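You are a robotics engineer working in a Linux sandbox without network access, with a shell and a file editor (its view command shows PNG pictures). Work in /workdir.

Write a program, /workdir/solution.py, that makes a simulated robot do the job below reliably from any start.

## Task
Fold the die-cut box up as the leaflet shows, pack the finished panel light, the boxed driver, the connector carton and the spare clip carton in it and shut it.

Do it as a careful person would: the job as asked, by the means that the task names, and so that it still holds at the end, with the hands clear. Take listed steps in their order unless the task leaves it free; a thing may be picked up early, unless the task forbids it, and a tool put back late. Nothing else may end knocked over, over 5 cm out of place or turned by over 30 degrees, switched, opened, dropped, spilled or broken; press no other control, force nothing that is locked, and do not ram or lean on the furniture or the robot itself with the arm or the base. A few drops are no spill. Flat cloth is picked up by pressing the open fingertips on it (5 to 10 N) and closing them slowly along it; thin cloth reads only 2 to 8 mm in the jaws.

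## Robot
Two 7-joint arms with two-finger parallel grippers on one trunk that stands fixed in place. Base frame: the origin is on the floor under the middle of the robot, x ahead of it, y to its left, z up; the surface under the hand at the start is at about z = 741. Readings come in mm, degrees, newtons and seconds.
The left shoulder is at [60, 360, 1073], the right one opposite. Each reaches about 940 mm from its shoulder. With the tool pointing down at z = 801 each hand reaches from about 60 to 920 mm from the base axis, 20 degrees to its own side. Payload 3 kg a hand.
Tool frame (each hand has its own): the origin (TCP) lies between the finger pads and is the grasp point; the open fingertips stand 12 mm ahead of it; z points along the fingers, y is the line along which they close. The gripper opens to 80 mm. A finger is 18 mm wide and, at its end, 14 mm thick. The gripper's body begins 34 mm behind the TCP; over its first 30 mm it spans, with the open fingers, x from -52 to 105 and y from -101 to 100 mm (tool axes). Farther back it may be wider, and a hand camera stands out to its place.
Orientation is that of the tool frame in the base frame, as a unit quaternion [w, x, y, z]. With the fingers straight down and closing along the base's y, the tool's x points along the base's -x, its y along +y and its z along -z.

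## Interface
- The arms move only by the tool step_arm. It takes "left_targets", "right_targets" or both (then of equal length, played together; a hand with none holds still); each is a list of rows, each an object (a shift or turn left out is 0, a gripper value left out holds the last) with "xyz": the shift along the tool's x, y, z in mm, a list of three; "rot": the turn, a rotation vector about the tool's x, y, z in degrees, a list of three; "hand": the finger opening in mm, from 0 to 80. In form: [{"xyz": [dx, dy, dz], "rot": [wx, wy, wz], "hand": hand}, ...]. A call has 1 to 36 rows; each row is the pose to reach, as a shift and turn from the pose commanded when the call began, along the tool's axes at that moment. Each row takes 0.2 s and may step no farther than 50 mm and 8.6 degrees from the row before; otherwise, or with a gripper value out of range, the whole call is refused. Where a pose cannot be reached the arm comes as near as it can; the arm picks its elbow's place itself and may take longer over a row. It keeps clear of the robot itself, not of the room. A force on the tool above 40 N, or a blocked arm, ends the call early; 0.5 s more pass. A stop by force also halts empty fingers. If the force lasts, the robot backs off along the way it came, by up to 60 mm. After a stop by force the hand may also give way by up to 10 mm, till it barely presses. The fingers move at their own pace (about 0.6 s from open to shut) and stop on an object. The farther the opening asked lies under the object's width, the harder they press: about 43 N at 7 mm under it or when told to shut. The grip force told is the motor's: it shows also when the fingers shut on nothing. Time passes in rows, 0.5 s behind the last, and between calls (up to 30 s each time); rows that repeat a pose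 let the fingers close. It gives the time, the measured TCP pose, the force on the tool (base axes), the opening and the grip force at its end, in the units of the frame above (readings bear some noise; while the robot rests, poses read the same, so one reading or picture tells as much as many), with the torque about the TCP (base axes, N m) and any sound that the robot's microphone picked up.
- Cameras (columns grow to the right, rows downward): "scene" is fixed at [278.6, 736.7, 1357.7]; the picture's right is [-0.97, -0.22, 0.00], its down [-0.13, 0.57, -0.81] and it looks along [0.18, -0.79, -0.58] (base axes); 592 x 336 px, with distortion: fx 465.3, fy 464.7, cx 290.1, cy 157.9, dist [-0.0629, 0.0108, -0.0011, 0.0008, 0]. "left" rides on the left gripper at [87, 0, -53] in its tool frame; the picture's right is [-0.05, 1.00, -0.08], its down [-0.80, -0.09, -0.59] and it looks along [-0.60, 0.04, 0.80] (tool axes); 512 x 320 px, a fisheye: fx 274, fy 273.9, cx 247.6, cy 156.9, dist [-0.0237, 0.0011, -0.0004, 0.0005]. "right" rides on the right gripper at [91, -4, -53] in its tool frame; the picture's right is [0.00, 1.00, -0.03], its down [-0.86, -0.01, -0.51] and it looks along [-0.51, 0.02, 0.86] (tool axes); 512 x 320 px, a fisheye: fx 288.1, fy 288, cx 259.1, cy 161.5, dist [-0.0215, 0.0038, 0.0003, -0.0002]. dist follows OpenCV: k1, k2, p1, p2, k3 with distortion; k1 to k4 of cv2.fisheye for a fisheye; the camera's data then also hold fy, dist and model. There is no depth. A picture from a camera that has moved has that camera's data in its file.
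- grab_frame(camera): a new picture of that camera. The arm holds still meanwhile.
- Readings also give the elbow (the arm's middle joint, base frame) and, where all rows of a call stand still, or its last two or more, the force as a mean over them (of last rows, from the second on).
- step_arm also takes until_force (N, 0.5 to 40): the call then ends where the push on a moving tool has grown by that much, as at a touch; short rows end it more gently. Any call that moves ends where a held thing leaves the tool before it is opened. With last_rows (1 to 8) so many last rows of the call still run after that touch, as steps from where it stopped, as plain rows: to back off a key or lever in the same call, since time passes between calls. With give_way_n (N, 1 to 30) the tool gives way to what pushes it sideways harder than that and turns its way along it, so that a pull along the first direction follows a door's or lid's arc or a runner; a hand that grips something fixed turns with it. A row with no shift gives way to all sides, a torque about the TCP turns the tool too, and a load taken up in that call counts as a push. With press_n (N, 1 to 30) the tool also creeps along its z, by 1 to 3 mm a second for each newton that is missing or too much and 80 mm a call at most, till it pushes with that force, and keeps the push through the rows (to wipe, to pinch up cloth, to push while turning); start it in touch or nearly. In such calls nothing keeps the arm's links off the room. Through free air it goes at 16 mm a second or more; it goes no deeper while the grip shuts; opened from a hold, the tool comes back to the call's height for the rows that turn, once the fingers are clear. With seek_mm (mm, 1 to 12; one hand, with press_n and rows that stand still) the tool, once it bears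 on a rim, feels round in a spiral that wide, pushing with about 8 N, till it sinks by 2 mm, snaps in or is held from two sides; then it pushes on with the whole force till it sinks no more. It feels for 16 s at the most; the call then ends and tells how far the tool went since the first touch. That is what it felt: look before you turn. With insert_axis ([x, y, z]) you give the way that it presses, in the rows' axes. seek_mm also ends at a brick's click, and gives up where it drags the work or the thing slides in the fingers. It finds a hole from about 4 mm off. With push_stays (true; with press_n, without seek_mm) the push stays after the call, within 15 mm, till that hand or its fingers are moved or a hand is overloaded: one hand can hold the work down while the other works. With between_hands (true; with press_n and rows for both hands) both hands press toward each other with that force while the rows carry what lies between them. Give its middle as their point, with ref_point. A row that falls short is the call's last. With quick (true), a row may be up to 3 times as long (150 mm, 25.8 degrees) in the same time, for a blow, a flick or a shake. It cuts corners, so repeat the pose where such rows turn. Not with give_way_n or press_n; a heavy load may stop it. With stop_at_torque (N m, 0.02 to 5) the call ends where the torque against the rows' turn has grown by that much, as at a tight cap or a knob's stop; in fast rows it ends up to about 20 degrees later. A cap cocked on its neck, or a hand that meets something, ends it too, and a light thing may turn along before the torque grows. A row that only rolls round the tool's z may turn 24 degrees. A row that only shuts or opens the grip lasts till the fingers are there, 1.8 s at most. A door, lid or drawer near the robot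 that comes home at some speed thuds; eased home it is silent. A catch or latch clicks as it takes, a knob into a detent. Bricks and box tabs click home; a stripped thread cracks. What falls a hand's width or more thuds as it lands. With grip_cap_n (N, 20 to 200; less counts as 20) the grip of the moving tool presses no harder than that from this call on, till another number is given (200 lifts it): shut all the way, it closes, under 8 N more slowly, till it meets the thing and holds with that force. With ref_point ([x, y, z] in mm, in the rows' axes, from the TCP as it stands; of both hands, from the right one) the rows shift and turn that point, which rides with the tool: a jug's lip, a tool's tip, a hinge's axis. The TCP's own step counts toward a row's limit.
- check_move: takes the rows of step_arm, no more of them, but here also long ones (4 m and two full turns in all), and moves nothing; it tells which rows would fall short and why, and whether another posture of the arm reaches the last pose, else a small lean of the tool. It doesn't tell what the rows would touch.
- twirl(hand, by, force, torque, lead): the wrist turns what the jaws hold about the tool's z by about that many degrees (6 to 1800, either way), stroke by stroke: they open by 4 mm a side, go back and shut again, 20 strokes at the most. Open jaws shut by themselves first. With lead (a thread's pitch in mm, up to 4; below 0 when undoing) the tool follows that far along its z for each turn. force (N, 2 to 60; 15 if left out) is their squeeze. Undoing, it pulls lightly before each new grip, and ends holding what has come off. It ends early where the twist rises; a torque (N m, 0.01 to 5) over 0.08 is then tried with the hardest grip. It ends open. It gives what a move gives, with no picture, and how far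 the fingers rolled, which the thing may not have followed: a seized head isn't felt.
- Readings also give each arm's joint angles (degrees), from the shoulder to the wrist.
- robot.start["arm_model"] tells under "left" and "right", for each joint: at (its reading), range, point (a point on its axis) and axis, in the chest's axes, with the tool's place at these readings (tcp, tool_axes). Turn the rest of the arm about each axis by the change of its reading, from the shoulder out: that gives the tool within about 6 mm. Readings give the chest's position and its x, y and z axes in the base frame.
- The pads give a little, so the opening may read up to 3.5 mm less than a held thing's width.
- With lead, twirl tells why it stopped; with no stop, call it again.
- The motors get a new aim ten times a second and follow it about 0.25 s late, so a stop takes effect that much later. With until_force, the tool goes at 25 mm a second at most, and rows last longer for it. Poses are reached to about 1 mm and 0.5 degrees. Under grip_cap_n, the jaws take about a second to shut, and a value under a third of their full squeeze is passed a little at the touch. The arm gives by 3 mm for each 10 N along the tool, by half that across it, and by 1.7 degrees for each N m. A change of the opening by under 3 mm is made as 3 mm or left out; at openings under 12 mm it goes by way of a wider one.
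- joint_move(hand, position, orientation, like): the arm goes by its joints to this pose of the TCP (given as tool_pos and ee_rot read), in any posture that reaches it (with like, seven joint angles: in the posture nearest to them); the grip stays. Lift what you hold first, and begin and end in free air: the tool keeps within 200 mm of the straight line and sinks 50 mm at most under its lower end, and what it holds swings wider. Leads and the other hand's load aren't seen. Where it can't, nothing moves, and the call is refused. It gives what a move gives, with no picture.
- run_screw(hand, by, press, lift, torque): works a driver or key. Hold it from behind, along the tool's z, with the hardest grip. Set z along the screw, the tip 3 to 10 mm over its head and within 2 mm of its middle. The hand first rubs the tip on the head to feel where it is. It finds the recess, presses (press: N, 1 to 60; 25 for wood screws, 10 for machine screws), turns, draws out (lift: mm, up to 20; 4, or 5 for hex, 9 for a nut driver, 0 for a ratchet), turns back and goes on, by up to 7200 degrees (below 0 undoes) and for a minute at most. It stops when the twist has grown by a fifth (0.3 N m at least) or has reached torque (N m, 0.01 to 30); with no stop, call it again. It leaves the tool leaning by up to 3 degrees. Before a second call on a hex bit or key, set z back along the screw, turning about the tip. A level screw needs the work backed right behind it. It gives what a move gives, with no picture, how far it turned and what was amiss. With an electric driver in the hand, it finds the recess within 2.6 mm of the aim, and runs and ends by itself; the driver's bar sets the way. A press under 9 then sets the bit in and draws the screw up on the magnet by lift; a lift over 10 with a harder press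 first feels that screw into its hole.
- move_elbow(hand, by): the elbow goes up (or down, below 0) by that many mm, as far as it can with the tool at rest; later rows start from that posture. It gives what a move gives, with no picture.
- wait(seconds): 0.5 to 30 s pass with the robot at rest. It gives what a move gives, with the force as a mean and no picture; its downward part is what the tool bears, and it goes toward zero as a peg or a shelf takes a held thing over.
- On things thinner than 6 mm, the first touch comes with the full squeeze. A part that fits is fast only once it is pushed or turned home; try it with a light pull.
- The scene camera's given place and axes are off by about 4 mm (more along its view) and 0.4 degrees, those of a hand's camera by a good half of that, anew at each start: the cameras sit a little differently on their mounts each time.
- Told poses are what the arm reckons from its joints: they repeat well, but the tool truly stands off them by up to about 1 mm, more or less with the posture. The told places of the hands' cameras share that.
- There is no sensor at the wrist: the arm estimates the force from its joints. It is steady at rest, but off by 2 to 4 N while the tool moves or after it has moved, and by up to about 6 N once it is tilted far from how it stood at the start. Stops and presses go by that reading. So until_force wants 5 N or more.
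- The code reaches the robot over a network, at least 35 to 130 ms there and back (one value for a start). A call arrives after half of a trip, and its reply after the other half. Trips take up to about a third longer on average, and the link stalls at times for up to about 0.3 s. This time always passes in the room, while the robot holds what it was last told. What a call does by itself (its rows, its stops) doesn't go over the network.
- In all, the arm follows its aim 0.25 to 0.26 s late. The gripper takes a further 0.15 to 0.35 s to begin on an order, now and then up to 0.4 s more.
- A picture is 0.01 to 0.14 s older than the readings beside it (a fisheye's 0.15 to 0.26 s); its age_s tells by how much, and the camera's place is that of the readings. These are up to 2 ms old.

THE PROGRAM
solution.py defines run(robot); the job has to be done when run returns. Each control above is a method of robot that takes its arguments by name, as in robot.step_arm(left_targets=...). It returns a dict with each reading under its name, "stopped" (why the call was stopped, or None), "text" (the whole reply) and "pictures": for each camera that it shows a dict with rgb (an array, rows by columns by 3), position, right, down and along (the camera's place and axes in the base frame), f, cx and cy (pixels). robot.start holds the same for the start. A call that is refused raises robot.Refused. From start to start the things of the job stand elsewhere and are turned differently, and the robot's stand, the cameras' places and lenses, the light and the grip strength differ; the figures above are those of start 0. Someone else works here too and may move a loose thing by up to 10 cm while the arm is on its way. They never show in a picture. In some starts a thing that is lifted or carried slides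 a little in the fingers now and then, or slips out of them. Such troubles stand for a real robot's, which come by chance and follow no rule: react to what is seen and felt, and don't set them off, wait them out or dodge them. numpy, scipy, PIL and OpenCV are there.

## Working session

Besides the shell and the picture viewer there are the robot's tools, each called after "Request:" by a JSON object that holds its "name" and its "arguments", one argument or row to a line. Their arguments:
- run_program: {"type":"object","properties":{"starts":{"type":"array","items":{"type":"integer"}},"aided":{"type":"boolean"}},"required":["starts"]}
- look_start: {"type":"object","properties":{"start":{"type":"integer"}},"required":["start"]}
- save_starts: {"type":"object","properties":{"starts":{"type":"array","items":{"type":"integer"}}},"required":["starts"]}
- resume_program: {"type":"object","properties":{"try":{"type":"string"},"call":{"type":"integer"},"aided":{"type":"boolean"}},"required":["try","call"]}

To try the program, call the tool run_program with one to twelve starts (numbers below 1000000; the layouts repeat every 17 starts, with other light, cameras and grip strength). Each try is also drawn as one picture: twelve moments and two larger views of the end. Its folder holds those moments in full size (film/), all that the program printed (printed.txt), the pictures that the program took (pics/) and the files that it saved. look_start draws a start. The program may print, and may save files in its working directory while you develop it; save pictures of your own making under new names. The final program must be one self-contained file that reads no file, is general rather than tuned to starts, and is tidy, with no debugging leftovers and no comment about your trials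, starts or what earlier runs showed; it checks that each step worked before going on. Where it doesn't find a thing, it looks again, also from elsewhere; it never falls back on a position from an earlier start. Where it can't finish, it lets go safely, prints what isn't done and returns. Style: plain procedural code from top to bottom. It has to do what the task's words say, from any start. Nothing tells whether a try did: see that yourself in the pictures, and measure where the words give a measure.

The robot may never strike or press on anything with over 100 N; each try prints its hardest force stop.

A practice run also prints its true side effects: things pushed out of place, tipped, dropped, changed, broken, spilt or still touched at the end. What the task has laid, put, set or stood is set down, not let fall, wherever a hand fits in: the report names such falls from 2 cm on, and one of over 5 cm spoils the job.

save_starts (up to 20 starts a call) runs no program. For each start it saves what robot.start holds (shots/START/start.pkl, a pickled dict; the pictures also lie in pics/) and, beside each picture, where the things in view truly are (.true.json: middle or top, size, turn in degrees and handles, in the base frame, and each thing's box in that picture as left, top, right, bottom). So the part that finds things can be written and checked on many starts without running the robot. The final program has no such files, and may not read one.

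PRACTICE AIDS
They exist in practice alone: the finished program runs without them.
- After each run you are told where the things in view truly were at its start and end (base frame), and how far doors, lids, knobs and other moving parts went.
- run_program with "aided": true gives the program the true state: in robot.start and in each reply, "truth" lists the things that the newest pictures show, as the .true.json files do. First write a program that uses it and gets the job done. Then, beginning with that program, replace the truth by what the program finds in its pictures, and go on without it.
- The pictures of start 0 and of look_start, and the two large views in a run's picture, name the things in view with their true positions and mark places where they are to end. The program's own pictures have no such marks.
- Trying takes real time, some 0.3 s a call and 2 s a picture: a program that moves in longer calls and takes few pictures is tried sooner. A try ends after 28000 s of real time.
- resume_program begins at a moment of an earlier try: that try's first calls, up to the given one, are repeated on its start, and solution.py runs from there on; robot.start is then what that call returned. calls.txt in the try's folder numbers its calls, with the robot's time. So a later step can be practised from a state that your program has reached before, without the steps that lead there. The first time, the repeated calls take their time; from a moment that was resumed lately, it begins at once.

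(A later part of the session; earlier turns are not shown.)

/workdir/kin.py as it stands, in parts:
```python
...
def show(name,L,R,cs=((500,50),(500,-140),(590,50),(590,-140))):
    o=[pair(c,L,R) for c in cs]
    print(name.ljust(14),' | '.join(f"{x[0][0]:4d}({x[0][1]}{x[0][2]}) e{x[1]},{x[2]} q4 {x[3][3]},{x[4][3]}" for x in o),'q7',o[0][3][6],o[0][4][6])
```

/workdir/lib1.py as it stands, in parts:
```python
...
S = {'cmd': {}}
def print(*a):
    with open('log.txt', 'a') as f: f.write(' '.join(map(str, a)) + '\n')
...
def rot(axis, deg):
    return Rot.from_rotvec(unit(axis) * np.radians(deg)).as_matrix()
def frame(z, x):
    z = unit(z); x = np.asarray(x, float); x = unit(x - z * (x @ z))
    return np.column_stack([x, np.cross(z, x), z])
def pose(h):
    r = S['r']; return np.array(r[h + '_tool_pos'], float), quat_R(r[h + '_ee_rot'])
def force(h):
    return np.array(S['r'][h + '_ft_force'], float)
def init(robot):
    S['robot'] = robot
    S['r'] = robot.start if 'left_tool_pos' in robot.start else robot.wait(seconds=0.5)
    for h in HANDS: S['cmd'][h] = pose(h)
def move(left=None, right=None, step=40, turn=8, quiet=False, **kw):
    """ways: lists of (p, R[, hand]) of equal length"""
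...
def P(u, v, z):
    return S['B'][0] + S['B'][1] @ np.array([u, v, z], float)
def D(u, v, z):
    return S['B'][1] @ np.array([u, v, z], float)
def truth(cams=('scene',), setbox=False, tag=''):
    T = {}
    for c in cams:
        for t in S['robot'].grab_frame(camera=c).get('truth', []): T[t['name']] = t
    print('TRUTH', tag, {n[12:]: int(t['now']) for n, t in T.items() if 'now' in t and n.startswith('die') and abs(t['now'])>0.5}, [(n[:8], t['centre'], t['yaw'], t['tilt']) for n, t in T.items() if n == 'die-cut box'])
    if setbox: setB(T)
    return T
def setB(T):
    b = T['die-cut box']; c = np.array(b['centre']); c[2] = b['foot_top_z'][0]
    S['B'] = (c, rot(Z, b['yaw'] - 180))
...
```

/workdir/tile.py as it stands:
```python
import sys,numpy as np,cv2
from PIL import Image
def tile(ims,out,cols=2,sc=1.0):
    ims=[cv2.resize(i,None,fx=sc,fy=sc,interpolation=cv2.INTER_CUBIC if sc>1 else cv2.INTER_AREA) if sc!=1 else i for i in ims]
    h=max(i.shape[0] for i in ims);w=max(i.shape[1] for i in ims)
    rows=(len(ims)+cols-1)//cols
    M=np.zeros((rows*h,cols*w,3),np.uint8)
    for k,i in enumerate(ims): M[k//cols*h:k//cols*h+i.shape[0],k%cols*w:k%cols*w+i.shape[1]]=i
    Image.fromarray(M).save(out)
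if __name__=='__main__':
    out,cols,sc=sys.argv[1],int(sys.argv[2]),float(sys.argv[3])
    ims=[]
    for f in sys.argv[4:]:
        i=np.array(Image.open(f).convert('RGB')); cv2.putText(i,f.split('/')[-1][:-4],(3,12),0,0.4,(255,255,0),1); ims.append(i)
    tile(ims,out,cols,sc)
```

```bash
cd /workdir && tail -12 runs/011_start14/calls.txt | cut -c1-200; sed -n '/^def run/,$p' runs/011_start14/solution.py; cat runs/012_start0/log.txt | cut -c1-170 | head -50
```

```text
45 86.7 s grab_frame
46 89.3 s step_arm
47 89.3 s grab_frame
48 91.5 s step_arm
49 91.5 s grab_frame
50 94.1 s step_arm
51 94.2 s grab_frame
52 96.3 s step_arm
53 96.4 s grab_frame
54 126.9 s wait
55 127.0 s grab_frame
56 127.0 s grab_frame
def run(robot):
    init(robot)
    setB({t['name']: t for t in robot.start['truth']})
    RL = frame(-Z, D(0, 1, 0))
    move(left=[(P(0, 0, 100), RL, 80), (P(0, 0, 20), RL, 80)])
    move(left=[(P(0, 0, 10), RL, 80)], until_force=5, step=1.5)
    p, R = S['cmd']['left']
    move(left=[(p, R)] * 4 + [(p + D(-70, 0, 0), R)], press_n=8, step=10)
    truth(setbox=True)
    move(left=[(P(0, 0, 50), RL, 80)])
    RL = rot(D(-1, 0, 0), 10) @ frame(-Z, D(0, 1, 0))
    R0 = frame(-Z, D(-1, 0, 0))
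    def tip(p, a):   # leading bottom edge at p, tool leaning outward by a
        R = rot(D(0, 1, 0), -a) @ R0
        return p + R[:, 0] * 9 - R[:, 2] * 12.4, R, 30
    V = -40
    def arc(a, r, lean=35):
        c, s = np.cos(np.radians(a)), np.sin(np.radians(a))
        return tip(P(-119.5 - r * c - 1.5 * s, V, 1.5 + r * s - 1.5 * c), lean)
    move(left=[(P(30, 80, 50), RL, 80)], right=[tip(P(-185, V, 100), 35)])
    move(left=[(P(30, 80, 21), RL, 80)], right=[tip(P(-185, V, -25), 35)])
    move(left=[(P(30, 80, 10), RL, 80)], until_force=5, step=1.5)
    move(left=[S['cmd']['left']] * 8, press_n=22, push_stays=True)
    move(right=[tip(P(-160, V, -25), 35)])
    last = -20
    for top in (-10, 0, 10, 20, 40, 70, 90, 105, 120, 135):
        move(right=[arc(a, 40) for a in np.linspace(last, top, 8)] + [arc(top, 40)] * 2)
        truth(('right',), tag='held')
        last = max(-25, top - 70)
        move(right=[arc(a, 40) for a in np.linspace(top, last, 8)], quiet=True)
        truth(('right',), tag='free')
        if top in (90, 135):
            S['r'] = robot.wait(seconds=30)
            truth(('right', 'scene'), tag='later')
3.3 left at [-40.6  80.3 100.2] err [-0.6  0.3  0.2] 0.2 F [0.6 2.  0.7] w 80.1 q [0, 20, 24, 134, 4, 26, -86] 
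3.3 right at [-138.6  -54.5  113.8] err [-0.   0.5 -0.2] 0.2 F [-1.5 -2.  -1.4] w 80.1 q [27, 17, 20, 135, -16, 29, -16] 
4.6 left at [-40.2  80.3  21.1] err [-0.2  0.3  0.1] 0.1 F [-0.2  0.1 -0.3] w 80.1 q [3, 32, 19, 131, 0, 17, -84] 
4.6 right at [-138.9  -54.9   18.8] err [-0.4  0.1 -0.2] 0.1 F [-2.3 -1.  -1.3] w 80.1 q [33, 31, 12, 131, -26, 19, -8] 
6.3 right at [-138.4  -55.3   13.8] err [ 0.1 -0.3  3.8] 0.1 F [-1.8 -1.1 -0.8] w 80.1 q [33, 32, 12, 131, -26, 18, -8] stopped in row 6 (right hand): the force on the to
7.9 left at [-40.   80.2  17.1] err [-0.   0.2  7.1] 0.1 F [0.  0.8 0.8] w 80.1 q [3, 33, 19, 131, 0, 16, -84] stopped in row 5 (left hand): the force on the tool changed
10.1 left at [-39.8  80.   16.6] err [ 0.3 -0.2 -0.5] 0.5 F [-9.1  7.1 25.7] w 80.1 q [4, 33, 18, 131, -1, 16, -83] 
z0 -0.1952822007215218
11.6 right at [-127.7  -56.    13.8] err [-3.7 -1.   0. ] 0.8 F [-9.4 -4.2  1.3] w 80.1 q [32, 32, 12, 130, -26, 19, -10] 
     left [-37.6  79.8  16.7] F [-2.5  5.7 25.1]
12.4 right at [-127.2  -55.9   14.4] err [-3.2 -0.9 -1.2] 0.7 F [-8.9 -3.7 -2.1] w 80.1 q [32, 32, 12, 130, -26, 19, -10] 
TRUTH  {'right side': 0} [('die-cut ', [556.0, 45.0, 743.0], 167.0, 0)]
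13.2 right at [-127.   -56.1   16.4] err [-3.1 -1.1 -1.1] 0.6 F [-8.1 -3.7 -2.2] w 80.1 q [32, 32, 13, 130, -26, 20, -10] 
TRUTH  {'right side': 2} [('die-cut ', [556.0, 45.0, 743.0], 167.0, 0)]
14.0 right at [-126.7  -56.3   18.3] err [-3.  -1.3 -1. ] 0.6 F [-6.4 -4.2 -2.3] w 80.1 q [31, 32, 13, 130, -26, 20, -11] 
TRUTH  {'right side': 4} [('die-cut ', [557.0, 45.0, 743.0], 168.0, 0)]
14.8 right at [-126.6  -56.3   18.9] err [-3.1 -1.3 -2.3] 0.7 F [-7.4 -5.4 -3.1] w 80.1 q [31, 32, 13, 130, -26, 20, -11] 
TRUTH  {'right side': 5} [('die-cut ', [557.0, 45.0, 743.0], 168.0, 0)]
15.6 right at [-126.2  -56.5   21.1] err [-2.9 -1.5 -1.9] 0.6 F [-8.2 -3.2 -2.5] w 80.1 q [31, 31, 13, 130, -25, 20, -11] 
TRUTH  {'right side': 7} [('die-cut ', [557.0, 45.0, 743.0], 168.0, 0)]
16.4 right at [-126.1  -56.3   22.1] err [-3.2 -1.3 -2.7] 0.6 F [-7.8 -4.3 -3.3] w 80.1 q [31, 31, 13, 130, -25, 20, -11] 
TRUTH  {'right side': 8} [('die-cut ', [557.0, 45.0, 743.0], 168.0, 0)]
17.2 right at [-125.5  -56.3   24.2] err [-3.  -1.3 -2.4] 0.6 F [-7.1 -2.5 -3.1] w 80.1 q [31, 31, 13, 130, -25, 20, -11] 
TRUTH  {'right side': 11} [('die-cut ', [557.0, 45.0, 743.0], 168.0, 0)]
18.0 right at [-121.6  -55.5   29.9] err [ 0.1 -0.5  0.6] 0.1 F [-1.2 -0.3 -1.2] w 80.1 q [30, 30, 13, 130, -25, 21, -11] 
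TRUTH  {} [('die-cut ', [557.0, 45.0, 743.0], 168.0, 0)]
19.4 right at [-39.7 -89.7  20.3] err [0.3 0.3 0.3] 0.4 F [-0.2 -0.9 -0.3] w 80.1 q [20, 34, 15, 126, -22, 23, -24] 
21.1 right at [-40.6 -89.8  14.9] err [-0.6  0.2  4.9] 0.4 F [-0.7 -0.1  0.7] w 80.1 q [20, 34, 14, 126, -22, 22, -24] stopped in row 6 (right hand): the force on the too
22.1 right at [-40.5 -89.7  14.6] err [0.1 0.1 2.2] 0.4 F [-0.8 -1.5  6.2] w 80.1 q [20, 34, 14, 126, -22, 22, -24] 
23.0 right at [-40.4 -89.9  14.6] err [0.1 1.9 2.2] 0.5 F [-2.7  1.9  6.4] w 80.1 q [20, 34, 15, 126, -22, 22, -24] 
24.0 right at [-40.  -92.4  14.8] err [0.5 1.4 2.4] 0.6 F [-1.8  2.5  4. ] w 80.1 q [20, 34, 15, 126, -22, 22, -24] 
24.9 right at [-40.  -93.7  14.8] err [0.5 2.1 2.4] 0.6 F [-2.2  3.8  5. ] w 80.1 q [20, 34, 15, 126, -22, 22, -24] 
25.9 right at [-39.5 -97.3  14.8] err [1.1 1.5 2.4] 0.6 F [-2.   4.4  4.4] w 80.1 q [19, 34, 15, 127, -22, 22, -24] 
TRUTH  {} [('die-cut ', [557.0, 44.0, 743.0], 168.0, 0)]
```

```bash
cd /workdir && cat > m.py <<'EOF'

def run(robot):
    init(robot)
    S['B'] = (np.array([623, -61, 746.5]), rot(Z, -1))
    truth(('right','scene'), setbox=True)
    R0 = frame(-Z, D(-1, 0, 0))
    def tip(p, a):
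        R = rot(D(0, 1, 0), -a) @ R0
        return p + R[:, 0] * 9 - R[:, 2] * 12.4, R, 30
    V = -40
    def arc(a, r, lean=35):
        c, s = np.cos(np.radians(a)), np.sin(np.radians(a))
        return tip(P(-119.5 - r * c - 1.5 * s, V, 1.5 + r * s - 1.5 * c), lean)
    last = 55
    for top in (135, 145, 155, 165, 175):
        move(right=[arc(a, 40, 25) for a in np.linspace(last, top, 10)] + [arc(top, 40, 25)] * 2)
        truth(('right','left'), tag='held')
        move(right=[arc(a, 40, 25) for a in np.linspace(top, last, 10)], quiet=True)
        truth(('right','left'), tag='free')
EOF
cat lib1.py m.py > solution.py
```

```text
(no output)
```

Request:
{"name": "resume_program", "arguments": {
  "try": "011_start14",
  "call": 52,
  "aided": true
}}

```text
start 14: the program ran to its end; ended at 124 s after 32 calls; force stops 1, the hardest at 57 N; side effects: pz box is still touched; pz box right side is still touched; picture: runs/013_start14/film.png
truly, at the start (base frame, mm): die-cut box middle [679.0, -60.0, 748.0], turned 178.0 degrees; finished panel light middle [672.0, 352.0, 835.0], turned 1.0 degrees; die-cut box inside top [679.0, -62.0, 750.0], turned 178.0 degrees; boxed driver middle [908.0, -394.0, 758.0], turned -175.0 degrees; connector carton middle [882.0, -334.0, 757.0], turned 29.0 degrees; spare clip carton middle [660.0, -492.0, 757.0], turned 32.0 degrees; die-cut box right front ear middle [538.0, 68.0, 748.0], turned to -0.0 degrees (shut 90.0, open 0.0); die-cut box right side middle [533.0, -55.0, 748.0], turned to 0.0 degrees (shut 90.0, open 0.0); die-cut box right lid wing middle [535.0, -302.0, 748.0], turned to 0.0 degrees (shut 90.0, open 0.0); die-cut box front wall middle [683.0, 64.0, 748.0], turned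 to -0.0 degrees (shut 90.0, open 0.0); die-cut box wall top middle [685.0, 94.0, 748.0], turned to -0.0 degrees (shut 90.0, open 0.0); die-cut box inner wall middle [686.0, 123.0, 748.0], turned to -0.0 degrees (shut 90.0, open 0.0); spring clip middle [599.0, 345.0, 835.0], turned to -0.0 degrees (shut 0.0, open 140.0); die-cut box lid flap middle [667.0, -418.0, 748.0], turned to 0.0 degrees (shut 90.0, open 0.0); die-cut box right back ear middle [529.0, -179.0, 748.0], turned to 0.0 degrees (shut 90.0, open 0.0); die-cut box lid middle [671.0, -303.0, 748.0], turned to 0.0 degrees (shut 90.0, open 0.0)
truly, at the end (base frame, mm): die-cut box middle [625.0, -61.0, 748.0], turned 180.0 degrees; die-cut box inside top [625.0, -63.0, 750.0], turned 180.0 degrees; boxed driver middle [908.0, -394.0, 758.0], turned -175.0 degrees; connector carton middle [882.0, -334.0, 757.0], turned 29.0 degrees; spare clip carton middle [660.0, -492.0, 757.0], turned 32.0 degrees; die-cut box right side middle [530.0, -60.0, 761.0], turned to 152.4 degrees (shut 90.0, open 0.0); die-cut box front wall middle [627.0, 63.0, 748.0], turned to 0.0 degrees (shut 90.0, open 0.0); die-cut box right back ear middle [518.0, -173.0, 780.0], turned to -49.3 degrees (shut 90.0, open 0.0); die-cut box wall top middle [627.0, 93.0, 748.0], turned to -0.0 degrees (shut 90.0, open 0.0); die-cut box inner wall middle [627.0, 123.0, 748.0], turned to -0.0 degrees (shut 90.0, open 0.0); die-cut box left front ear middle [773.0, 61.0, 749.0], turned to 1.3 degrees (shut 90.0, open 0.0); die-cut box back wall middle [624.0, -185.0, 748.0], turned to 0.0 degrees (shut 90.0, open 0.0); die-cut box right front ear middle [520.0, 53.0, 781.0], turned to -50.4 degrees (shut 90.0, open 0.0); die-cut box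 left side middle [772.0, -62.0, 748.0], turned to 0.0 degrees (shut 90.0, open 0.0); die-cut box right lid wing middle [487.0, -307.0, 748.0], turned to 0.0 degrees (shut 90.0, open 0.0); die-cut box lid middle [623.0, -304.0, 748.0], turned to -0.1 degrees (shut 90.0, open 0.0)
truly, parts that move: die-cut box right front ear turns from 90 (shut) to 0 (open) degrees: -0 at the start, -59.6 to 2.2 on the way, -50.4 at the end; die-cut box right side turns from 90 (shut) to 0 (open) degrees: 0 at the start, 0 to 155.3 on the way, 152.4 at the end; die-cut box right lid wing turns from 90 (shut) to 0 (open) degrees: 0 at the start, 0 to 0 on the way, 0 at the end; die-cut box front wall turns from 90 (shut) to 0 (open) degrees: -0 at the start, -0 to 3.4 on the way, 0 at the end; die-cut box wall top turns from 90 (shut) to 0 (open) degrees: -0 at the start, -0 to -0 on the way, -0 at the end; die-cut box inner wall turns from 90 (shut) to 0 (open) degrees: -0 at the start, -0 to -0 on the way, -0 at the end; spring clip turns from 0 (shut) to 140 (open) degrees: -0 at the start, -0 to -0 on the way, -0 at the end; die-cut box lid flap turns from 90 (shut) to 0 (open) degrees: 0 at the start, 0 to 0 on the way, 0 at the end
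```

```bash
cd /workdir && cat > L.sh <<'EOF'
#!/bin/bash
d=$(ls -d runs/* | tail -1); echo $d; cut -c1-${1:-190} $d/log.txt
EOF
chmod +x L.sh; ./L.sh
```

```text
runs/013_start14
TRUTH  {'right side': 65, 'left front ear': 1, 'right front ear': 0} [('die-cut ', [623.0, -61.0, 748.0], 180.0, 0)]
99.6 right at [-106.   -39.7   39.5] err [-0.3  0.3  1.2] 0.1 F [-3.4 -2.6  2.9] w 30.1 q [-114, -34, 141, 139, -38, -10, 76] 
TRUTH held {'right side': 133, 'left front ear': 1} [('die-cut ', [623.0, -61.0, 748.0], 180.0, 0)]
TRUTH free {'right side': 71, 'left front ear': 1} [('die-cut ', [623.0, -61.0, 748.0], 180.0, 0)]
105.3 right at [-102.6  -39.8   35.4] err [-1.6  0.2  2.3] 0.1 F [-7.3 -1.9  6.6] w 30.4 q [-115, -35, 142, 138, -37, -10, 74] 
TRUTH held {'right side': 140, 'right back ear': -10, 'left front ear': 1, 'right front ear': -10} [('die-cut ', [623.0, -61.0, 748.0], 180.0, 0)]
TRUTH free {'right side': 76, 'right back ear': 0, 'left front ear': 1, 'right front ear': 0} [('die-cut ', [623.0, -61.0, 748.0], 180.0, 0)]
111.1 right at [-100.   -39.7   32.1] err [-2.7  0.3  4.9] 0.1 F [-10.7  -4.1  13.3] w 30.1 q [-115, -36, 142, 138, -36, -11, 73] 
TRUTH held {'right side': 146, 'right back ear': -26, 'left front ear': 1, 'right front ear': -26} [('die-cut ', [623.0, -61.0, 748.0], 180.0, 0)]
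TRUTH free {'right side': 81, 'right back ear': -9, 'left front ear': 1, 'right front ear': -10} [('die-cut ', [623.0, -61.0, 748.0], 180.0, 0)]
116.8 right at [-97.1 -39.9  27.5] err [-2.5  0.1  6.8] 0.3 F [-11.4  -4.   17.4] w 30.4 q [-116, -37, 143, 137, -34, -11, 72] 
TRUTH held {'right side': 154, 'right back ear': -51, 'left front ear': 1, 'right front ear': -53} [('die-cut ', [623.0, -61.0, 748.0], 180.0, 0)]
TRUTH free {'right side': 85, 'right back ear': -22, 'left front ear': 1, 'right front ear': -24} [('die-cut ', [623.0, -61.0, 748.0], 180.0, 0)]
122.6 right at [-96.8 -39.7  26.4] err [-3.6  0.3 12.5] 0.4 F [-15.2  -4.8  34.3] w 30.1 q [-116, -37, 144, 137, -33, -11, 71] 
TRUTH held {'right side': 155, 'right back ear': -51, 'left front ear': 1, 'right front ear': -59} [('die-cut ', [623.0, -61.0, 748.0], 180.0, 0)]
TRUTH free {'right side': 152, 'right back ear': -48, 'left front ear': 1, 'right front ear': -49} [('die-cut ', [625.0, -61.0, 748.0], 180.0, 0)]
```

```bash
cd /workdir
python3 - <<'EOF'
s=open('/workdir/m.py').read()
i=s.index("    last = 55")
s=s[:i]+'''    last = 55
    for top,w in ((135,0),(135,0),(135,0),(135,0),(135,10),(135,30),(135,0)):
        move(right=[arc(a, 40, 25) for a in np.linspace(last, top, 10)] + [arc(top, 40, 25)] * 2)
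        if w: S['r'] = robot.wait(seconds=w)
        truth(('right',), tag='held')
        move(right=[arc(a, 40, 25) for a in np.linspace(top, last, 10)], quiet=True)
        truth(('right',), tag='free')
'''
open('/workdir/m.py','w').write(s)
EOF
cat lib1.py m.py > solution.py
```

```text
(no output)
```

Request:
{"name": "resume_program", "arguments": {
  "try": "011_start14",
  "call": 52,
  "aided": true
}}

```text
start 14: the program ran to its end; ended at 177 s after 32 calls; force stops 0; side effects: pz box is still touched; picture: runs/014_start14/film.png
truly, at the start (base frame, mm): die-cut box middle [679.0, -60.0, 748.0], turned 178.0 degrees; finished panel light middle [672.0, 352.0, 835.0], turned 1.0 degrees; die-cut box inside top [679.0, -62.0, 750.0], turned 178.0 degrees; boxed driver middle [908.0, -394.0, 758.0], turned -175.0 degrees; connector carton middle [882.0, -334.0, 757.0], turned 29.0 degrees; spare clip carton middle [660.0, -492.0, 757.0], turned 32.0 degrees; die-cut box right front ear middle [538.0, 68.0, 748.0], turned to -0.0 degrees (shut 90.0, open 0.0); die-cut box right side middle [533.0, -55.0, 748.0], turned to 0.0 degrees (shut 90.0, open 0.0); die-cut box right lid wing middle [535.0, -302.0, 748.0], turned to 0.0 degrees (shut 90.0, open 0.0); die-cut box front wall middle [683.0, 64.0, 748.0], turned to -0.0 degrees (shut 90.0, open 0.0); die-cut box wall top middle [685.0, 94.0, 748.0], turned to -0.0 degrees (shut 90.0, open 0.0); die-cut box inner wall middle [686.0, 123.0, 748.0], turned to -0.0 degrees (shut 90.0, open 0.0); spring clip middle [599.0, 345.0, 835.0], turned to -0.0 degrees (shut 0.0, open 140.0); die-cut box lid flap middle [667.0, -418.0, 748.0], turned to 0.0 degrees (shut 90.0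, open 0.0); die-cut box right back ear middle [529.0, -179.0, 748.0], turned to 0.0 degrees (shut 90.0, open 0.0); die-cut box lid middle [671.0, -303.0, 748.0], turned to 0.0 degrees (shut 90.0, open 0.0)
truly, at the end (base frame, mm): die-cut box middle [623.0, -62.0, 748.0], turned 179.0 degrees; finished panel light middle [672.0, 352.0, 835.0], turned 1.0 degrees; die-cut box inside top [623.0, -63.0, 750.0], turned 179.0 degrees; boxed driver middle [908.0, -394.0, 758.0], turned -175.0 degrees; connector carton middle [882.0, -334.0, 757.0], turned 29.0 degrees; spare clip carton middle [660.0, -492.0, 757.0], turned 32.0 degrees; die-cut box front wall middle [624.0, 63.0, 748.0], turned to 0.0 degrees (shut 90.0, open 0.0); die-cut box right side middle [498.0, -60.0, 774.0], turned to 79.0 degrees (shut 90.0, open 0.0); die-cut box wall top middle [624.0, 93.0, 748.0], turned to -0.0 degrees (shut 90.0, open 0.0); die-cut box right back ear middle [497.0, -184.0, 774.0], turned to 0.0 degrees (shut 90.0, open 0.0); die-cut box inner wall middle [625.0, 122.0, 748.0], turned to -0.0 degrees (shut 90.0, open 0.0); die-cut box left front ear middle [770.0, 61.0, 749.0], turned to 1.3 degrees (shut 90.0, open 0.0); die-cut box left side middle [769.0, -63.0, 748.0], turned to 0.0 degrees (shut 90.0, open 0.0); die-cut box right front ear middle [500.0, 63.0, 774.0], turned to 0.0 degrees (shut 90.0, open 0.0); die-cut box back wall middle [622.0, -186.0, 748.0], turned to -0.0 degrees (shut 90.0, open 0.0); die-cut box right lid wing middle [485.0, -307.0, 748.0], turned to 0.0 degrees (shut 90.0, open 0.0)
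truly, parts that move: die-cut box right front ear turns from 90 (shut) to 0 (open) degrees: -0 at the start, -0 to 0.6 on the way, 0 at the end; die-cut box right side turns from 90 (shut) to 0 (open) degrees: 0 at the start, 0 to 133.5 on the way, 79 at the end; die-cut box right lid wing turns from 90 (shut) to 0 (open) degrees: 0 at the start, 0 to 0 on the way, 0 at the end; die-cut box front wall turns from 90 (shut) to 0 (open) degrees: -0 at the start, -0 to 0.1 on the way, 0 at the end; die-cut box wall top turns from 90 (shut) to 0 (open) degrees: -0 at the start, -0 to -0 on the way, -0 at the end; die-cut box inner wall turns from 90 (shut) to 0 (open) degrees: -0 at the start, -0 to -0 on the way, -0 at the end; spring clip turns from 0 (shut) to 140 (open) degrees: -0 at the start, -0 to -0 on the way, -0 at the end; die-cut box lid flap turns from 90 (shut) to 0 (open) degrees: 0 at the start, 0 to 0 on the way, 0 at the end
```

```bash
cd /workdir && ./L.sh 110
```

```text
runs/014_start14
TRUTH  {'right side': 65, 'left front ear': 1, 'right front ear': 0} [('die-cut ', [623.0, -61.0, 748.0], 180.
99.6 right at [-106.   -39.7   39.5] err [-0.3  0.3  1.2] 0.2 F [-3.5 -1.2  2. ] w 30.1 q [-114, -34, 141, 139
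TRUTH held {'right side': 133, 'left front ear': 1} [('die-cut ', [623.0, -61.0, 748.0], 180.0, 0)]
TRUTH free {'right side': 70, 'left front ear': 1} [('die-cut ', [623.0, -61.0, 748.0], 180.0, 0)]
105.2 right at [-106.2  -39.7   39.2] err [-0.5  0.3  0.9] 0.1 F [-3.6  0.1  2.6] w 30.1 q [-114, -34, 141, 13
TRUTH held {'right side': 133, 'left front ear': 1} [('die-cut ', [623.0, -61.0, 748.0], 180.0, 0)]
TRUTH free {'right side': 73, 'left front ear': 1} [('die-cut ', [623.0, -61.0, 748.0], 180.0, 0)]
110.8 right at [-106.   -40.    39.5] err [-0.3  0.   1.2] 0.2 F [-0.9 -2.7  3.2] w 30.4 q [-114, -34, 141, 13
TRUTH held {'right side': 133, 'left front ear': 1} [('die-cut ', [623.0, -61.0, 748.0], 180.0, 0)]
TRUTH free {'right side': 75, 'left front ear': 1} [('die-cut ', [623.0, -61.0, 748.0], 180.0, 0)]
116.5 right at [-106.3  -40.    39.5] err [-0.6  0.   1.2] 0.1 F [-3.2 -2.   2.5] w 30.4 q [-114, -34, 142, 13
TRUTH held {'right side': 132, 'left front ear': 1} [('die-cut ', [623.0, -61.0, 748.0], 180.0, 0)]
TRUTH free {'right side': 76, 'left front ear': 1} [('die-cut ', [623.0, -61.0, 748.0], 180.0, 0)]
122.1 right at [-106.7  -39.7   39.4] err [-1.   0.3  1.1] 0.1 F [-3.8  0.9  1.9] w 30.1 q [-114, -34, 142, 14
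TRUTH held {'right side': 132, 'left front ear': 1} [('die-cut ', [623.0, -61.0, 748.0], 180.0, 0)]
TRUTH free {'right side': 78, 'left front ear': 1} [('die-cut ', [623.0, -61.0, 748.0], 180.0, 0)]
138.3 right at [-105.9  -39.9   39.6] err [-0.2  0.1  1.3] 0.3 F [-2.5 -3.4  2.8] w 30.4 q [-114, -34, 142, 14
TRUTH held {'right side': 132, 'left front ear': 1} [('die-cut ', [623.0, -62.0, 748.0], 180.0, 0)]
TRUTH free {'right side': 78, 'left front ear': 1} [('die-cut ', [623.0, -62.0, 748.0], 180.0, 0)]
174.5 right at [-105.8  -39.8   39.4] err [-0.1  0.2  1.1] 0.2 F [-2.8 -2.   2.4] w 30.4 q [-114, -34, 142, 14
TRUTH held {'right side': 133, 'left front ear': 1} [('die-cut ', [623.0, -62.0, 748.0], 179.0, 0)]
TRUTH free {'right side': 79, 'left front ear': 1} [('die-cut ', [623.0, -62.0, 748.0], 179.0, 0)]
```

```bash
cd /workdir
cat > t1.py <<'EOF'
from kin import *
A=np.array
cs=((480,50),(480,-140),(590,50),(590,-140))
print('far side stage 1 (left pushes)')
show('start',(A([182,30,12]),0),(A([-50,-30,15]),180),cs)
show('end',(A([120,30,55]),0),(A([-50,-30,15]),180),cs)
show('end lean',(A([120,45,55]),0),(A([-60,-45,15]),180,(-10,0)),cs)
show('end140 lean',(A([96,45,42]),0),(A([-60,-45,15]),180,(-15,0)),cs)
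print('far side stage 1 (right pushes)')
show('start',(A([-50,30,15]),180),(A([182,-30,12]),0),cs)
show('end',(A([-50,30,15]),180),(A([120,-30,55]),0),cs)
show('end lean',(A([-60,45,15]),180,(-10,0)),(A([120,-45,55]),0),cs)
show('end140 lean',(A([-60,45,15]),180,(-15,0)),(A([96,-45,42]),0),cs)
print('near side (right pushes)')
show('start',(A([50,30,15]),0),(A([-182,-30,12]),180),cs)
show('end',(A([50,45,15]),0),(A([-120,-45,55]),180),cs)
show('end lean',(A([50,45,15]),0),(A([-120,-45,55]),180,(-20,0)),cs)
show('end lean',(A([15,45,15]),0),(A([-120,-45,55]),180,(-25,0)),cs)
print('both')
show('both',(A([96,40,42]),0),(A([-100,-40,42]),180,(-20,0)),cs)
show('both',(A([96,20,42]),0),(A([-100,-20,42]),180,(-20,0)),cs)
show('both',(A([96,20,42]),0),(A([-96,-20,42]),180),cs)
EOF
python3 t1.py
```

```text
far side stage 1 (left pushes)
start            74(66) e0,0 q4 98,129 |   91(66) e0,0 q4 62,150 |   67(57) e0,0 q4 62,111 |   27(68) e245,0 q4 28,132 q7 -155 46
end              31(67) e0,0 q4 113,129 |   51(67) e0,0 q4 84,150 |   25(67) e0,0 q4 87,111 |   43(67) e0,0 q4 35,132 q7 -153 46
end lean         86(66) e0,0 q4 115,134 |  105(66) e0,0 q4 87,146 |   81(66) e0,0 q4 89,119 |   98(66) e0,0 q4 47,137 q7 -154 80
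end140 lean      81(66) e0,0 q4 119,132 |   91(88) e0,38 q4 92,143 |   75(66) e0,0 q4 95,120 |   92(88) e0,0 q4 59,133 q7 -153 100
far side stage 1 (right pushes)
start            20(75) e0,0 q4 142,83 |   11(75) e0,0 q4 114,106 |    2(65) e0,58 q4 123,28 |  -17(75) e0,0 q4 96,74 q7 37 -148
end             -30(75) e0,0 q4 142,101 |  -34(75) e0,0 q4 114,122 |  -34(75) e0,0 q4 123,70 |  -32(75) e0,0 q4 96,96 q7 37 -145
end lean         29(75) e0,0 q4 143,103 |   24(75) e0,0 q4 121,123 |   25(75) e0,0 q4 130,73 |   25(75) e0,0 q4 106,97 q7 90 -146
end140 lean      23(65) e0,0 q4 140,107 |   15(65) e0,0 q4 121,127 |   18(65) e0,0 q4 129,81 |   16(65) e0,0 q4 107,103 q7 113 -145
near side (right pushes)
start            81(66) e0,0 q4 125,144 |  101(66) e0,0 q4 98,168 |   75(66) e0,0 q4 103,132 |   93(66) e0,0 q4 71,153 q7 -149 58
end              52(68) e0,0 q4 127,142 |   67(68) e0,0 q4 101,164 |   47(68) e0,0 q4 105,127 |   60(68) e0,0 q4 74,147 q7 -151 51
end lean         74(68) e0,0 q4 127,141 |  111(68) e0,113 q4 101,154 |   70(68) e0,0 q4 105,129 |   83(68) e0,0 q4 74,141 q7 -151 116
end lean         67(68) e0,45 q4 133,140 |   84(88) e0,171 q4 107,155 |   53(68) e0,0 q4 112,128 |   83(68) e0,78 q4 84,140 q7 -149 119
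both
both            114(67) e0,0 q4 119,137 |  116(66) e0,118 q4 91,150 |  109(67) e0,0 q4 94,125 |  121(68) e0,0 q4 58,137 q7 -152 116
both             97(67) e0,0 q4 117,135 |   91(66) e0,103 q4 87,149 |   93(67) e0,0 q4 92,123 |  107(67) e0,0 q4 49,137 q7 -151 113
both             35(66) e0,0 q4 117,135 |   54(66) e0,0 q4 87,158 |   30(66) e0,0 q4 92,119 |   46(66) e0,0 q4 49,140 q7 -151 50
```

```bash
cd /workdir && cat > m.py <<'EOF'

def pinch_lift(h, hinge, out, width, camdir, top=65, w0=76):
    """hinge: point on the crease (table height), out: horizontal unit vector toward the free edge"""
    ax = np.cross(out, Z)
    R0 = frame(-Z, camdir)
    s = np.sign(R0[:, 1] @ out)
    c = hinge + out * (width + 3 - 40)
    move(**{h: [(c + Z * 80, R0, 80), (c + Z * 20, R0, 80)]})
    move(**{h: [(c + Z * 8, R0, 80)]}, until_force=5, step=1.5)
    move(**{h: [S['cmd'][h]] * 8 + [S['cmd'][h] + (69,)] * 6}, press_n=27, grip_cap_n=20)
    w0 = S['r'][h + '_grip_width']
    p0 = S['cmd'][h][0]
    piv = p0 - out * (w0 / 2 + 14) - Z * 12.4
    a = w0 + 14 - width
    def at(t):
        x, z = a + width * np.cos(np.radians(t)), width * np.sin(np.radians(t))
        w = np.hypot(x, z) - 14
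        R = rot(ax, np.degrees(np.arctan2(z, x))) @ R0
        return piv + R[:, 1] * s * (w / 2 + 7 * 2) - R[:, 2] * 12.4, R, w - 5
    last = 0
    for t in (15, 40, top):
        move(**{h: [at(x) for x in np.arange(last, t + 0.1, 2.5)]}, press_n=27, grip_cap_n=20)
        truth((h,))
        last = t
    p, R = S['cmd'][h]
    move(**{h: [(p - R[:, 2] * 2, R, 80)] * 4 + [(p - R[:, 2] * 10 + out * 15, R, 80), (c + Z * 80, R0, 80)]}, step=8)
    truth((h,), tag='free')

def run(robot):
    init(robot)
    setB({t['name']: t for t in robot.start['truth']})
    S['B'] = (S['B'][0], rot(Z, -13.57))
    pinch_lift('left', P(119.5, 0, 0), D(1, 0, 0), 53.3, D(0, 1, 0))
    pinch_lift('left', P(-119.5, 0, 0), D(-1, 0, 0), 53.3, D(0, 1, 0))
EOF
cat lib1.py m.py > solution.py
```

```text
(no output)
```

Request:
{"name": "run_program", "arguments": {
  "starts": [0],
  "aided": true
}}

```text
start 0: the program ran to its end; ended at 38 s after 22 calls; force stops 5, the hardest at 43 N; side effects: none; picture: runs/015_start0/film.png
truly, at the start (base frame, mm): die-cut box middle [552.0, 45.0, 743.0], turned 166.0 degrees; finished panel light middle [522.0, 340.0, 830.0], turned -4.0 degrees; die-cut box inside top [551.0, 43.0, 744.0], turned 166.0 degrees; boxed driver middle [542.0, -375.0, 752.0], turned 158.0 degrees; connector carton middle [326.0, -329.0, 751.0], turned 51.0 degrees; spare clip carton middle [408.0, -363.0, 751.0], turned -94.0 degrees; spring clip middle [594.0, 330.0, 829.0], turned to -0.0 degrees (shut 0.0, open 140.0); die-cut box front wall middle [581.0, 166.0, 743.0], turned to -0.0 degrees (shut 90.0, open 0.0); die-cut box wall top middle [588.0, 195.0, 743.0], turned to -0.0 degrees (shut 90.0, open 0.0); die-cut box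 lid flap middle [468.0, -303.0, 743.0], turned to 0.0 degrees (shut 90.0, open 0.0); die-cut box left front ear middle [723.0, 131.0, 743.0], turned to 0.0 degrees (shut 90.0, open 0.0); die-cut box inner wall middle [595.0, 223.0, 743.0], turned to -0.0 degrees (shut 90.0, open 0.0); die-cut box lid middle [495.0, -192.0, 743.0], turned to 0.0 degrees (shut 90.0, open 0.0); die-cut box left side middle [694.0, 11.0, 743.0], turned to 0.0 degrees (shut 90.0, open 0.0); die-cut box right lid wing middle [362.0, -163.0, 743.0], turned to 0.0 degrees (shut 90.0, open 0.0); spring clip middle [449.0, 339.0, 829.0], turned to -0.0 degrees (shut 0.0, open 140.0)
truly, at the end (base frame, mm): die-cut box middle [557.0, 43.0, 743.0], turned 167.0 degrees; finished panel light middle [522.0, 340.0, 830.0], turned -4.0 degrees; die-cut box inside top [556.0, 42.0, 744.0], turned 167.0 degrees; boxed driver middle [542.0, -375.0, 752.0], turned 158.0 degrees; connector carton middle [326.0, -329.0, 751.0], turned 51.0 degrees; spare clip carton middle [408.0, -363.0, 751.0], turned -94.0 degrees; die-cut box right side middle [415.0, 77.0, 746.0], turned to 5.9 degrees (shut 90.0, open 0.0); die-cut box right front ear middle [443.0, 197.0, 746.0], turned to 0.0 degrees (shut 90.0, open 0.0); die-cut box right back ear middle [387.0, -44.0, 746.0], turned to 0.0 degrees (shut 90.0, open 0.0); die-cut box front wall middle [585.0, 164.0, 743.0], turned to 0.1 degrees (shut 90.0, open 0.0); die-cut box back wall middle [529.0, -78.0, 743.0], turned to -0.0 degrees (shut 90.0, open 0.0); die-cut box wall top middle [592.0, 193.0, 743.0], turned to -0.0 degrees (shut 90.0, open 0.0); die-cut box inner wall middle [599.0, 222.0, 743.0], turned to 0.0 degrees (shut 90.0, open 0.0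); die-cut box right lid wing middle [368.0, -166.0, 743.0], turned to 0.0 degrees (shut 90.0, open 0.0); spring clip middle [449.0, 339.0, 829.0], turned to -0.0 degrees (shut 0.0, open 140.0); die-cut box lid flap middle [475.0, -305.0, 743.0], turned to 0.0 degrees (shut 90.0, open 0.0)
truly, parts that move: spring clip turns from 0 (shut) to 140 (open) degrees: -0 at the start, -0 to -0 on the way, -0 at the end; die-cut box front wall turns from 90 (shut) to 0 (open) degrees: -0 at the start, -0 to 0.1 on the way, 0.1 at the end; die-cut box wall top turns from 90 (shut) to 0 (open) degrees: -0 at the start, -0 to -0 on the way, -0 at the end; die-cut box lid flap turns from 90 (shut) to 0 (open) degrees: 0 at the start, 0 to 0 on the way, 0 at the end; die-cut box left front ear turns from 90 (shut) to 0 (open) degrees: 0 at the start, 0 to 0 on the way, 0 at the end; die-cut box inner wall turns from 90 (shut) to 0 (open) degrees: -0 at the start, -0 to -0 on the way, 0 at the end; die-cut box lid turns from 90 (shut) to 0 (open) degrees: 0 at the start, 0 to 0 on the way, -0 at the end; die-cut box left side turns from 90 (shut) to 0 (open) degrees: 0 at the start, 0 to 0.1 on the way, 0.1 at the end
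```

```bash
cd /workdir && ./L.sh 200
```

```text
runs/015_start0
3.7 left at [137.1  -1.1  45.7] err [ 1.3 -1.1 25.7] 0.1 F [-0.4  1.1  0.4] w 80.1 q [14, 53, 19, 83, -20, 47, -64] stopped in row 15 (left hand): the force on the tool passed its limit 
4.9 left at [137.2  -0.9  44. ] err [ 1.4 -0.9 36. ] 0.1 F [-1.2  0.1  0.2] w 80.1 q [14, 53, 18, 83, -20, 47, -64] stopped in row 3 (left hand): the force on the tool changed by as much
6.8 left at [138.7  -0.9  22.1] err [  1.5   0.1 -21.9] 2.1 F [ 0.7  0.3 -0.9] w 80.1 q [15, 55, 17, 84, -22, 42, -62] stopped in row 7 (left hand): the force on the tool passed its limit a
8.7 left at [137.8  -1.2  19.7] err [  2.   -0.3 -10.2] 2.0 F [-2.4  3.5 27.8] w 75.0 q [16, 54, 16, 88, -24, 35, -60] 
TRUTH  {} [('die-cut ', [552.0, 45.0, 743.0], 166.0, 0)]
11.5 left at [129.6  -1.6  30.9] err [  2.5  -0.8 -10.1] 0.4 F [-2.2  5.7 31.1] w 71.1 q [25, 48, 2, 101, -35, 11, -44] 
TRUTH  {} [('die-cut ', [552.0, 45.0, 743.0], 166.0, 0)]
13.7 left at [123.5  -1.2  36.3] err [  9.2  -0.4 -11.7] 6.7 F [-0.4  2.5  6.1] w 63.3 q [38, 48, -13, 105, -40, -1, -33] stopped in row 9 (left hand): the force on the tool passed its limit a
TRUTH  {} [('die-cut ', [553.0, 44.0, 743.0], 166.0, 0)]
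16.7 left at [134.6   0.2  78. ] err [-1.2  0.2 -2. ] 0.7 F [-0.2  1.8  0.1] w 80.1 q [14, 49, 19, 86, -20, 48, -64] 
TRUTH free {} [('die-cut ', [552.0, 44.0, 743.0], 166.0, 0)]
19.1 left at [-136.4   -1.1   15.4] err [-0.6 -1.1 -4.6] 0.9 F [1.1 1.1 0.6] w 80.1 q [19, 27, 14, 142, -31, 13, -42] 
20.1 left at [-136.1   -0.8   14.9] err [-0.3 -0.8  6.9] 0.8 F [-0.1  1.   1. ] w 80.1 q [18, 27, 14, 142, -31, 13, -42] stopped in row 2 (left hand): the force on the tool changed by as much
28.2 left at [-134.4   -1.1   13.9] err [ 1.7 -0.3 -1. ] 0.8 F [-7.3  3.4 27.7] w 75.0 q [20, 27, 13, 141, -32, 12, -41] 
30.2 left at [-132.1   -1.3   19.9] err [-0.6 -0.3 -1.8] 1.8 F [-12.8   3.9  32.3] w 74.2 q [10, 29, 24, 137, -22, 25, -51] 
TRUTH  {'right side': 12} [('die-cut ', [552.0, 44.0, 743.0], 167.0, 0)]
32.0 left at [-127.8   -1.5   26.4] err [-5.3 -0.5 -6.4] 10.0 F [-4.4  2.   7.3] w 69.4 q [6, 30, 28, 133, -16, 35, -56] stopped in row 6 (left hand): the force on the tool passed its limit a
TRUTH  {'right side': 5} [('die-cut ', [560.0, 42.0, 743.0], 167.0, 0)]
35.0 left at [-110.3   -1.6   37.5] err [-0.8 -0.6 -2.2] 4.7 F [-2.7  2.  10.8] w 59.1 q [4, 40, 30, 114, -8, 65, -64] stopped in row 12 (left hand): the force on the tool passed its limit 
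TRUTH  {'right side': 5} [('die-cut ', [557.0, 42.0, 743.0], 167.0, 0)]
37.8 left at [-137.    -0.    78.4] err [-1.2 -0.  -1.6] 0.8 F [0.3 0.5 0.1] w 80.1 q [6, 17, 28, 144, -20, 23, -51] 
TRUTH free {'right side': 5} [('die-cut ', [557.0, 43.0, 743.0], 167.0, 0)]
```

```bash
cd /workdir && cat runs/015_start0/calls.txt | head -30; ls runs/015_start0/pics runs/015_start0/film; python3 tile.py v/a.png 3 0.9 $(ls runs/015_start0/pics/*left.png | sed -n 2,7p)
```

```text
1 3.7 s step_arm
2 4.9 s step_arm
3 6.8 s step_arm
4 8.7 s step_arm
5 8.8 s grab_frame
6 11.5 s step_arm
7 11.6 s grab_frame
8 13.7 s step_arm
9 13.8 s grab_frame
10 16.7 s step_arm
11 16.7 s grab_frame
12 19.1 s step_arm
13 20.1 s step_arm
14 28.2 s step_arm
15 30.2 s step_arm
16 30.2 s grab_frame
17 32.0 s step_arm
18 32.0 s grab_frame
19 35.0 s step_arm
20 35.0 s grab_frame
21 37.8 s step_arm
22 37.8 s grab_frame
runs/015_start0/film:
00_0s.png
01_7s.png
02_7s.png
03_14s.png
04_14s.png
05_19s.png
06_19s.png
07_28s.png
08_28s.png
09_35s.png
10_35s.png
11_38s.png

runs/015_start0/pics:
000_left.json
000_left.png
000_right.json
000_right.png
000_scene.json
000_scene.png
006_left.json
006_left.png
008_left.json
008_left.png
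011_left.json
011_left.png
013_left.json
013_left.png
020_left.json
020_left.png
022_left.json
022_left.png
025_left.json
025_left.png
027_left.json
027_left.png
```

View /workdir/v/a.png

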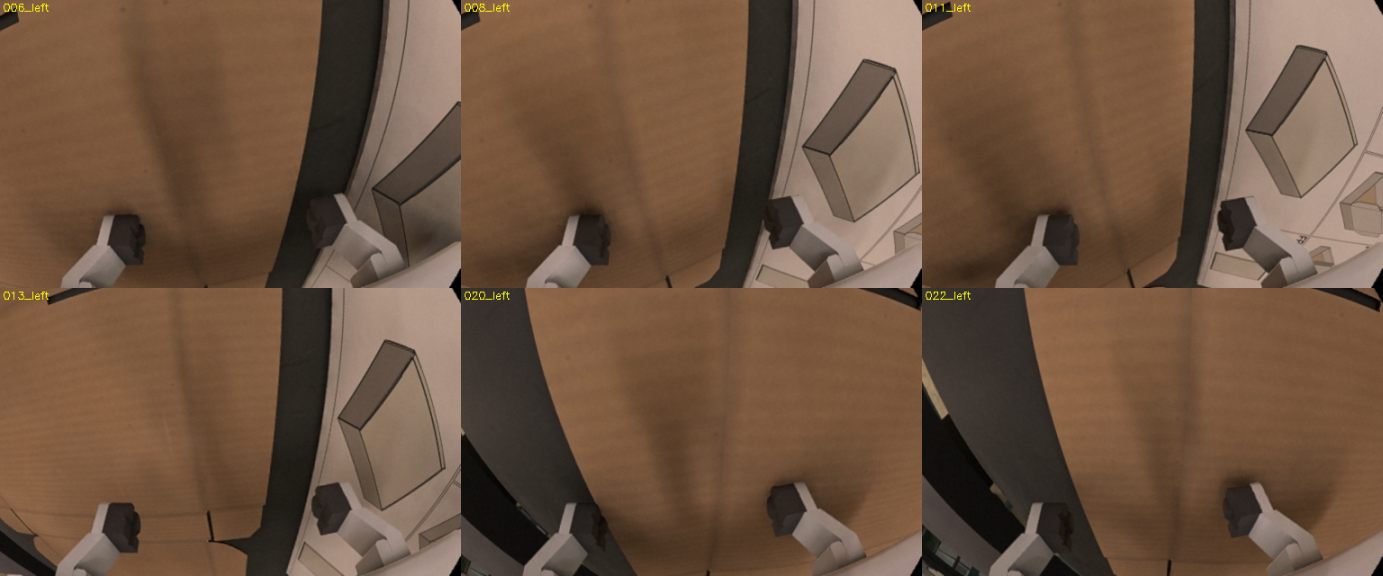

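View /workdir/runs/015_start0/film.png

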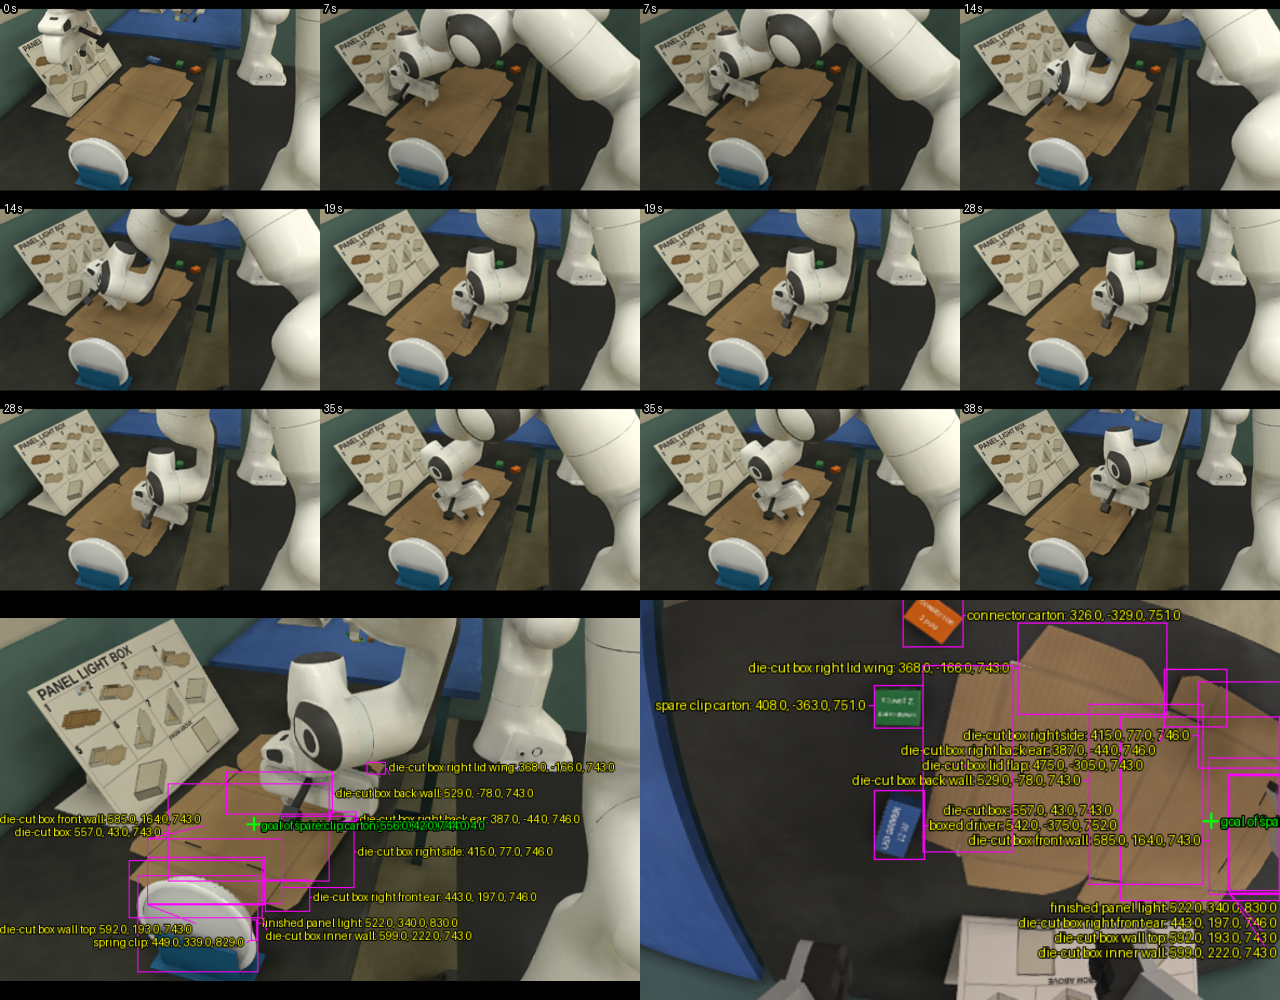

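```bash
cd /workdir && cat > m.py <<'EOF'

def pinch_lift(h, hinge, out, width, camdir, top=65, PF=23):
    """hinge: point on the crease (table height), out: horizontal unit vector toward the free edge"""
    ax = np.cross(out, Z)
    R0 = frame(-Z, camdir)
    s = np.sign(R0[:, 1] @ out)
    c = hinge + out * (width + 3 - 40)
    move(**{h: [(c + Z * 80, R0, 80), (c + Z * 22, R0, 80)]})
    F0 = force(h)
    move(**{h: [(c + Z * 8, R0, 80)]}, until_force=5, step=1.5)
    p0 = pose(h)[0]
    d = -Z * 0.28 * PF
    def trim(d):
        F = force(h) - F0
        return d + Z * 0.25 * (F[2] - PF) + 0.2 * (F - Z * F[2])
    move(**{h: [(p0 + d, R0, 80)]}, step=3); d = trim(d)
    move(**{h: [(p0 + d, R0, 80)] + [(p0 + d, R0, 68)] * 5}, grip_cap_n=20); d = trim(d)
    w0 = S['r'][h + '_grip_width']
    piv = p0 - out * (w0 / 2 + 14) - Z * 12.4
    a = w0 + 14 - width
    def at(t):
        x, z = a + width * np.cos(np.radians(t)), width * np.sin(np.radians(t))
        w = np.hypot(x, z) - 14
        R = rot(ax, np.degrees(np.arctan2(z, x))) @ R0
        return piv + d + R[:, 1] * s * (w / 2 + 7 * 2) - R[:, 2] * 12.4, R, w - 6
    last = 0
    for t in (10, 20, 30, 40, 50, 60, 70, 75):
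        r = move(**{h: [at(x) for x in np.arange(last + 2.5, t + 0.1, 2.5)]})
        d = trim(d)
        print('   d', S['B'][1].T @ d.round(1), r[h + '_grasp_force'], r[h + '_torque'])
        truth((h,))
        if r['stopped']: break
        last = t
    p, R = S['cmd'][h]
    move(**{h: [(p - d, R, 80)] * 4 + [(p - R[:, 2] * 15 + out * 15, R, 80), (c + Z * 80, R0, 80)]}, step=8)
    truth((h,), tag='free')

def run(robot):
    init(robot)
    setB({t['name']: t for t in robot.start['truth']})
    S['B'] = (S['B'][0], rot(Z, -13.57))
    pinch_lift('left', P(-119.5, 0, 0), D(-1, 0, 0), 53.3, D(0, 1, 0))
EOF
cat lib1.py m.py > solution.py
```

```text
(no output)
```

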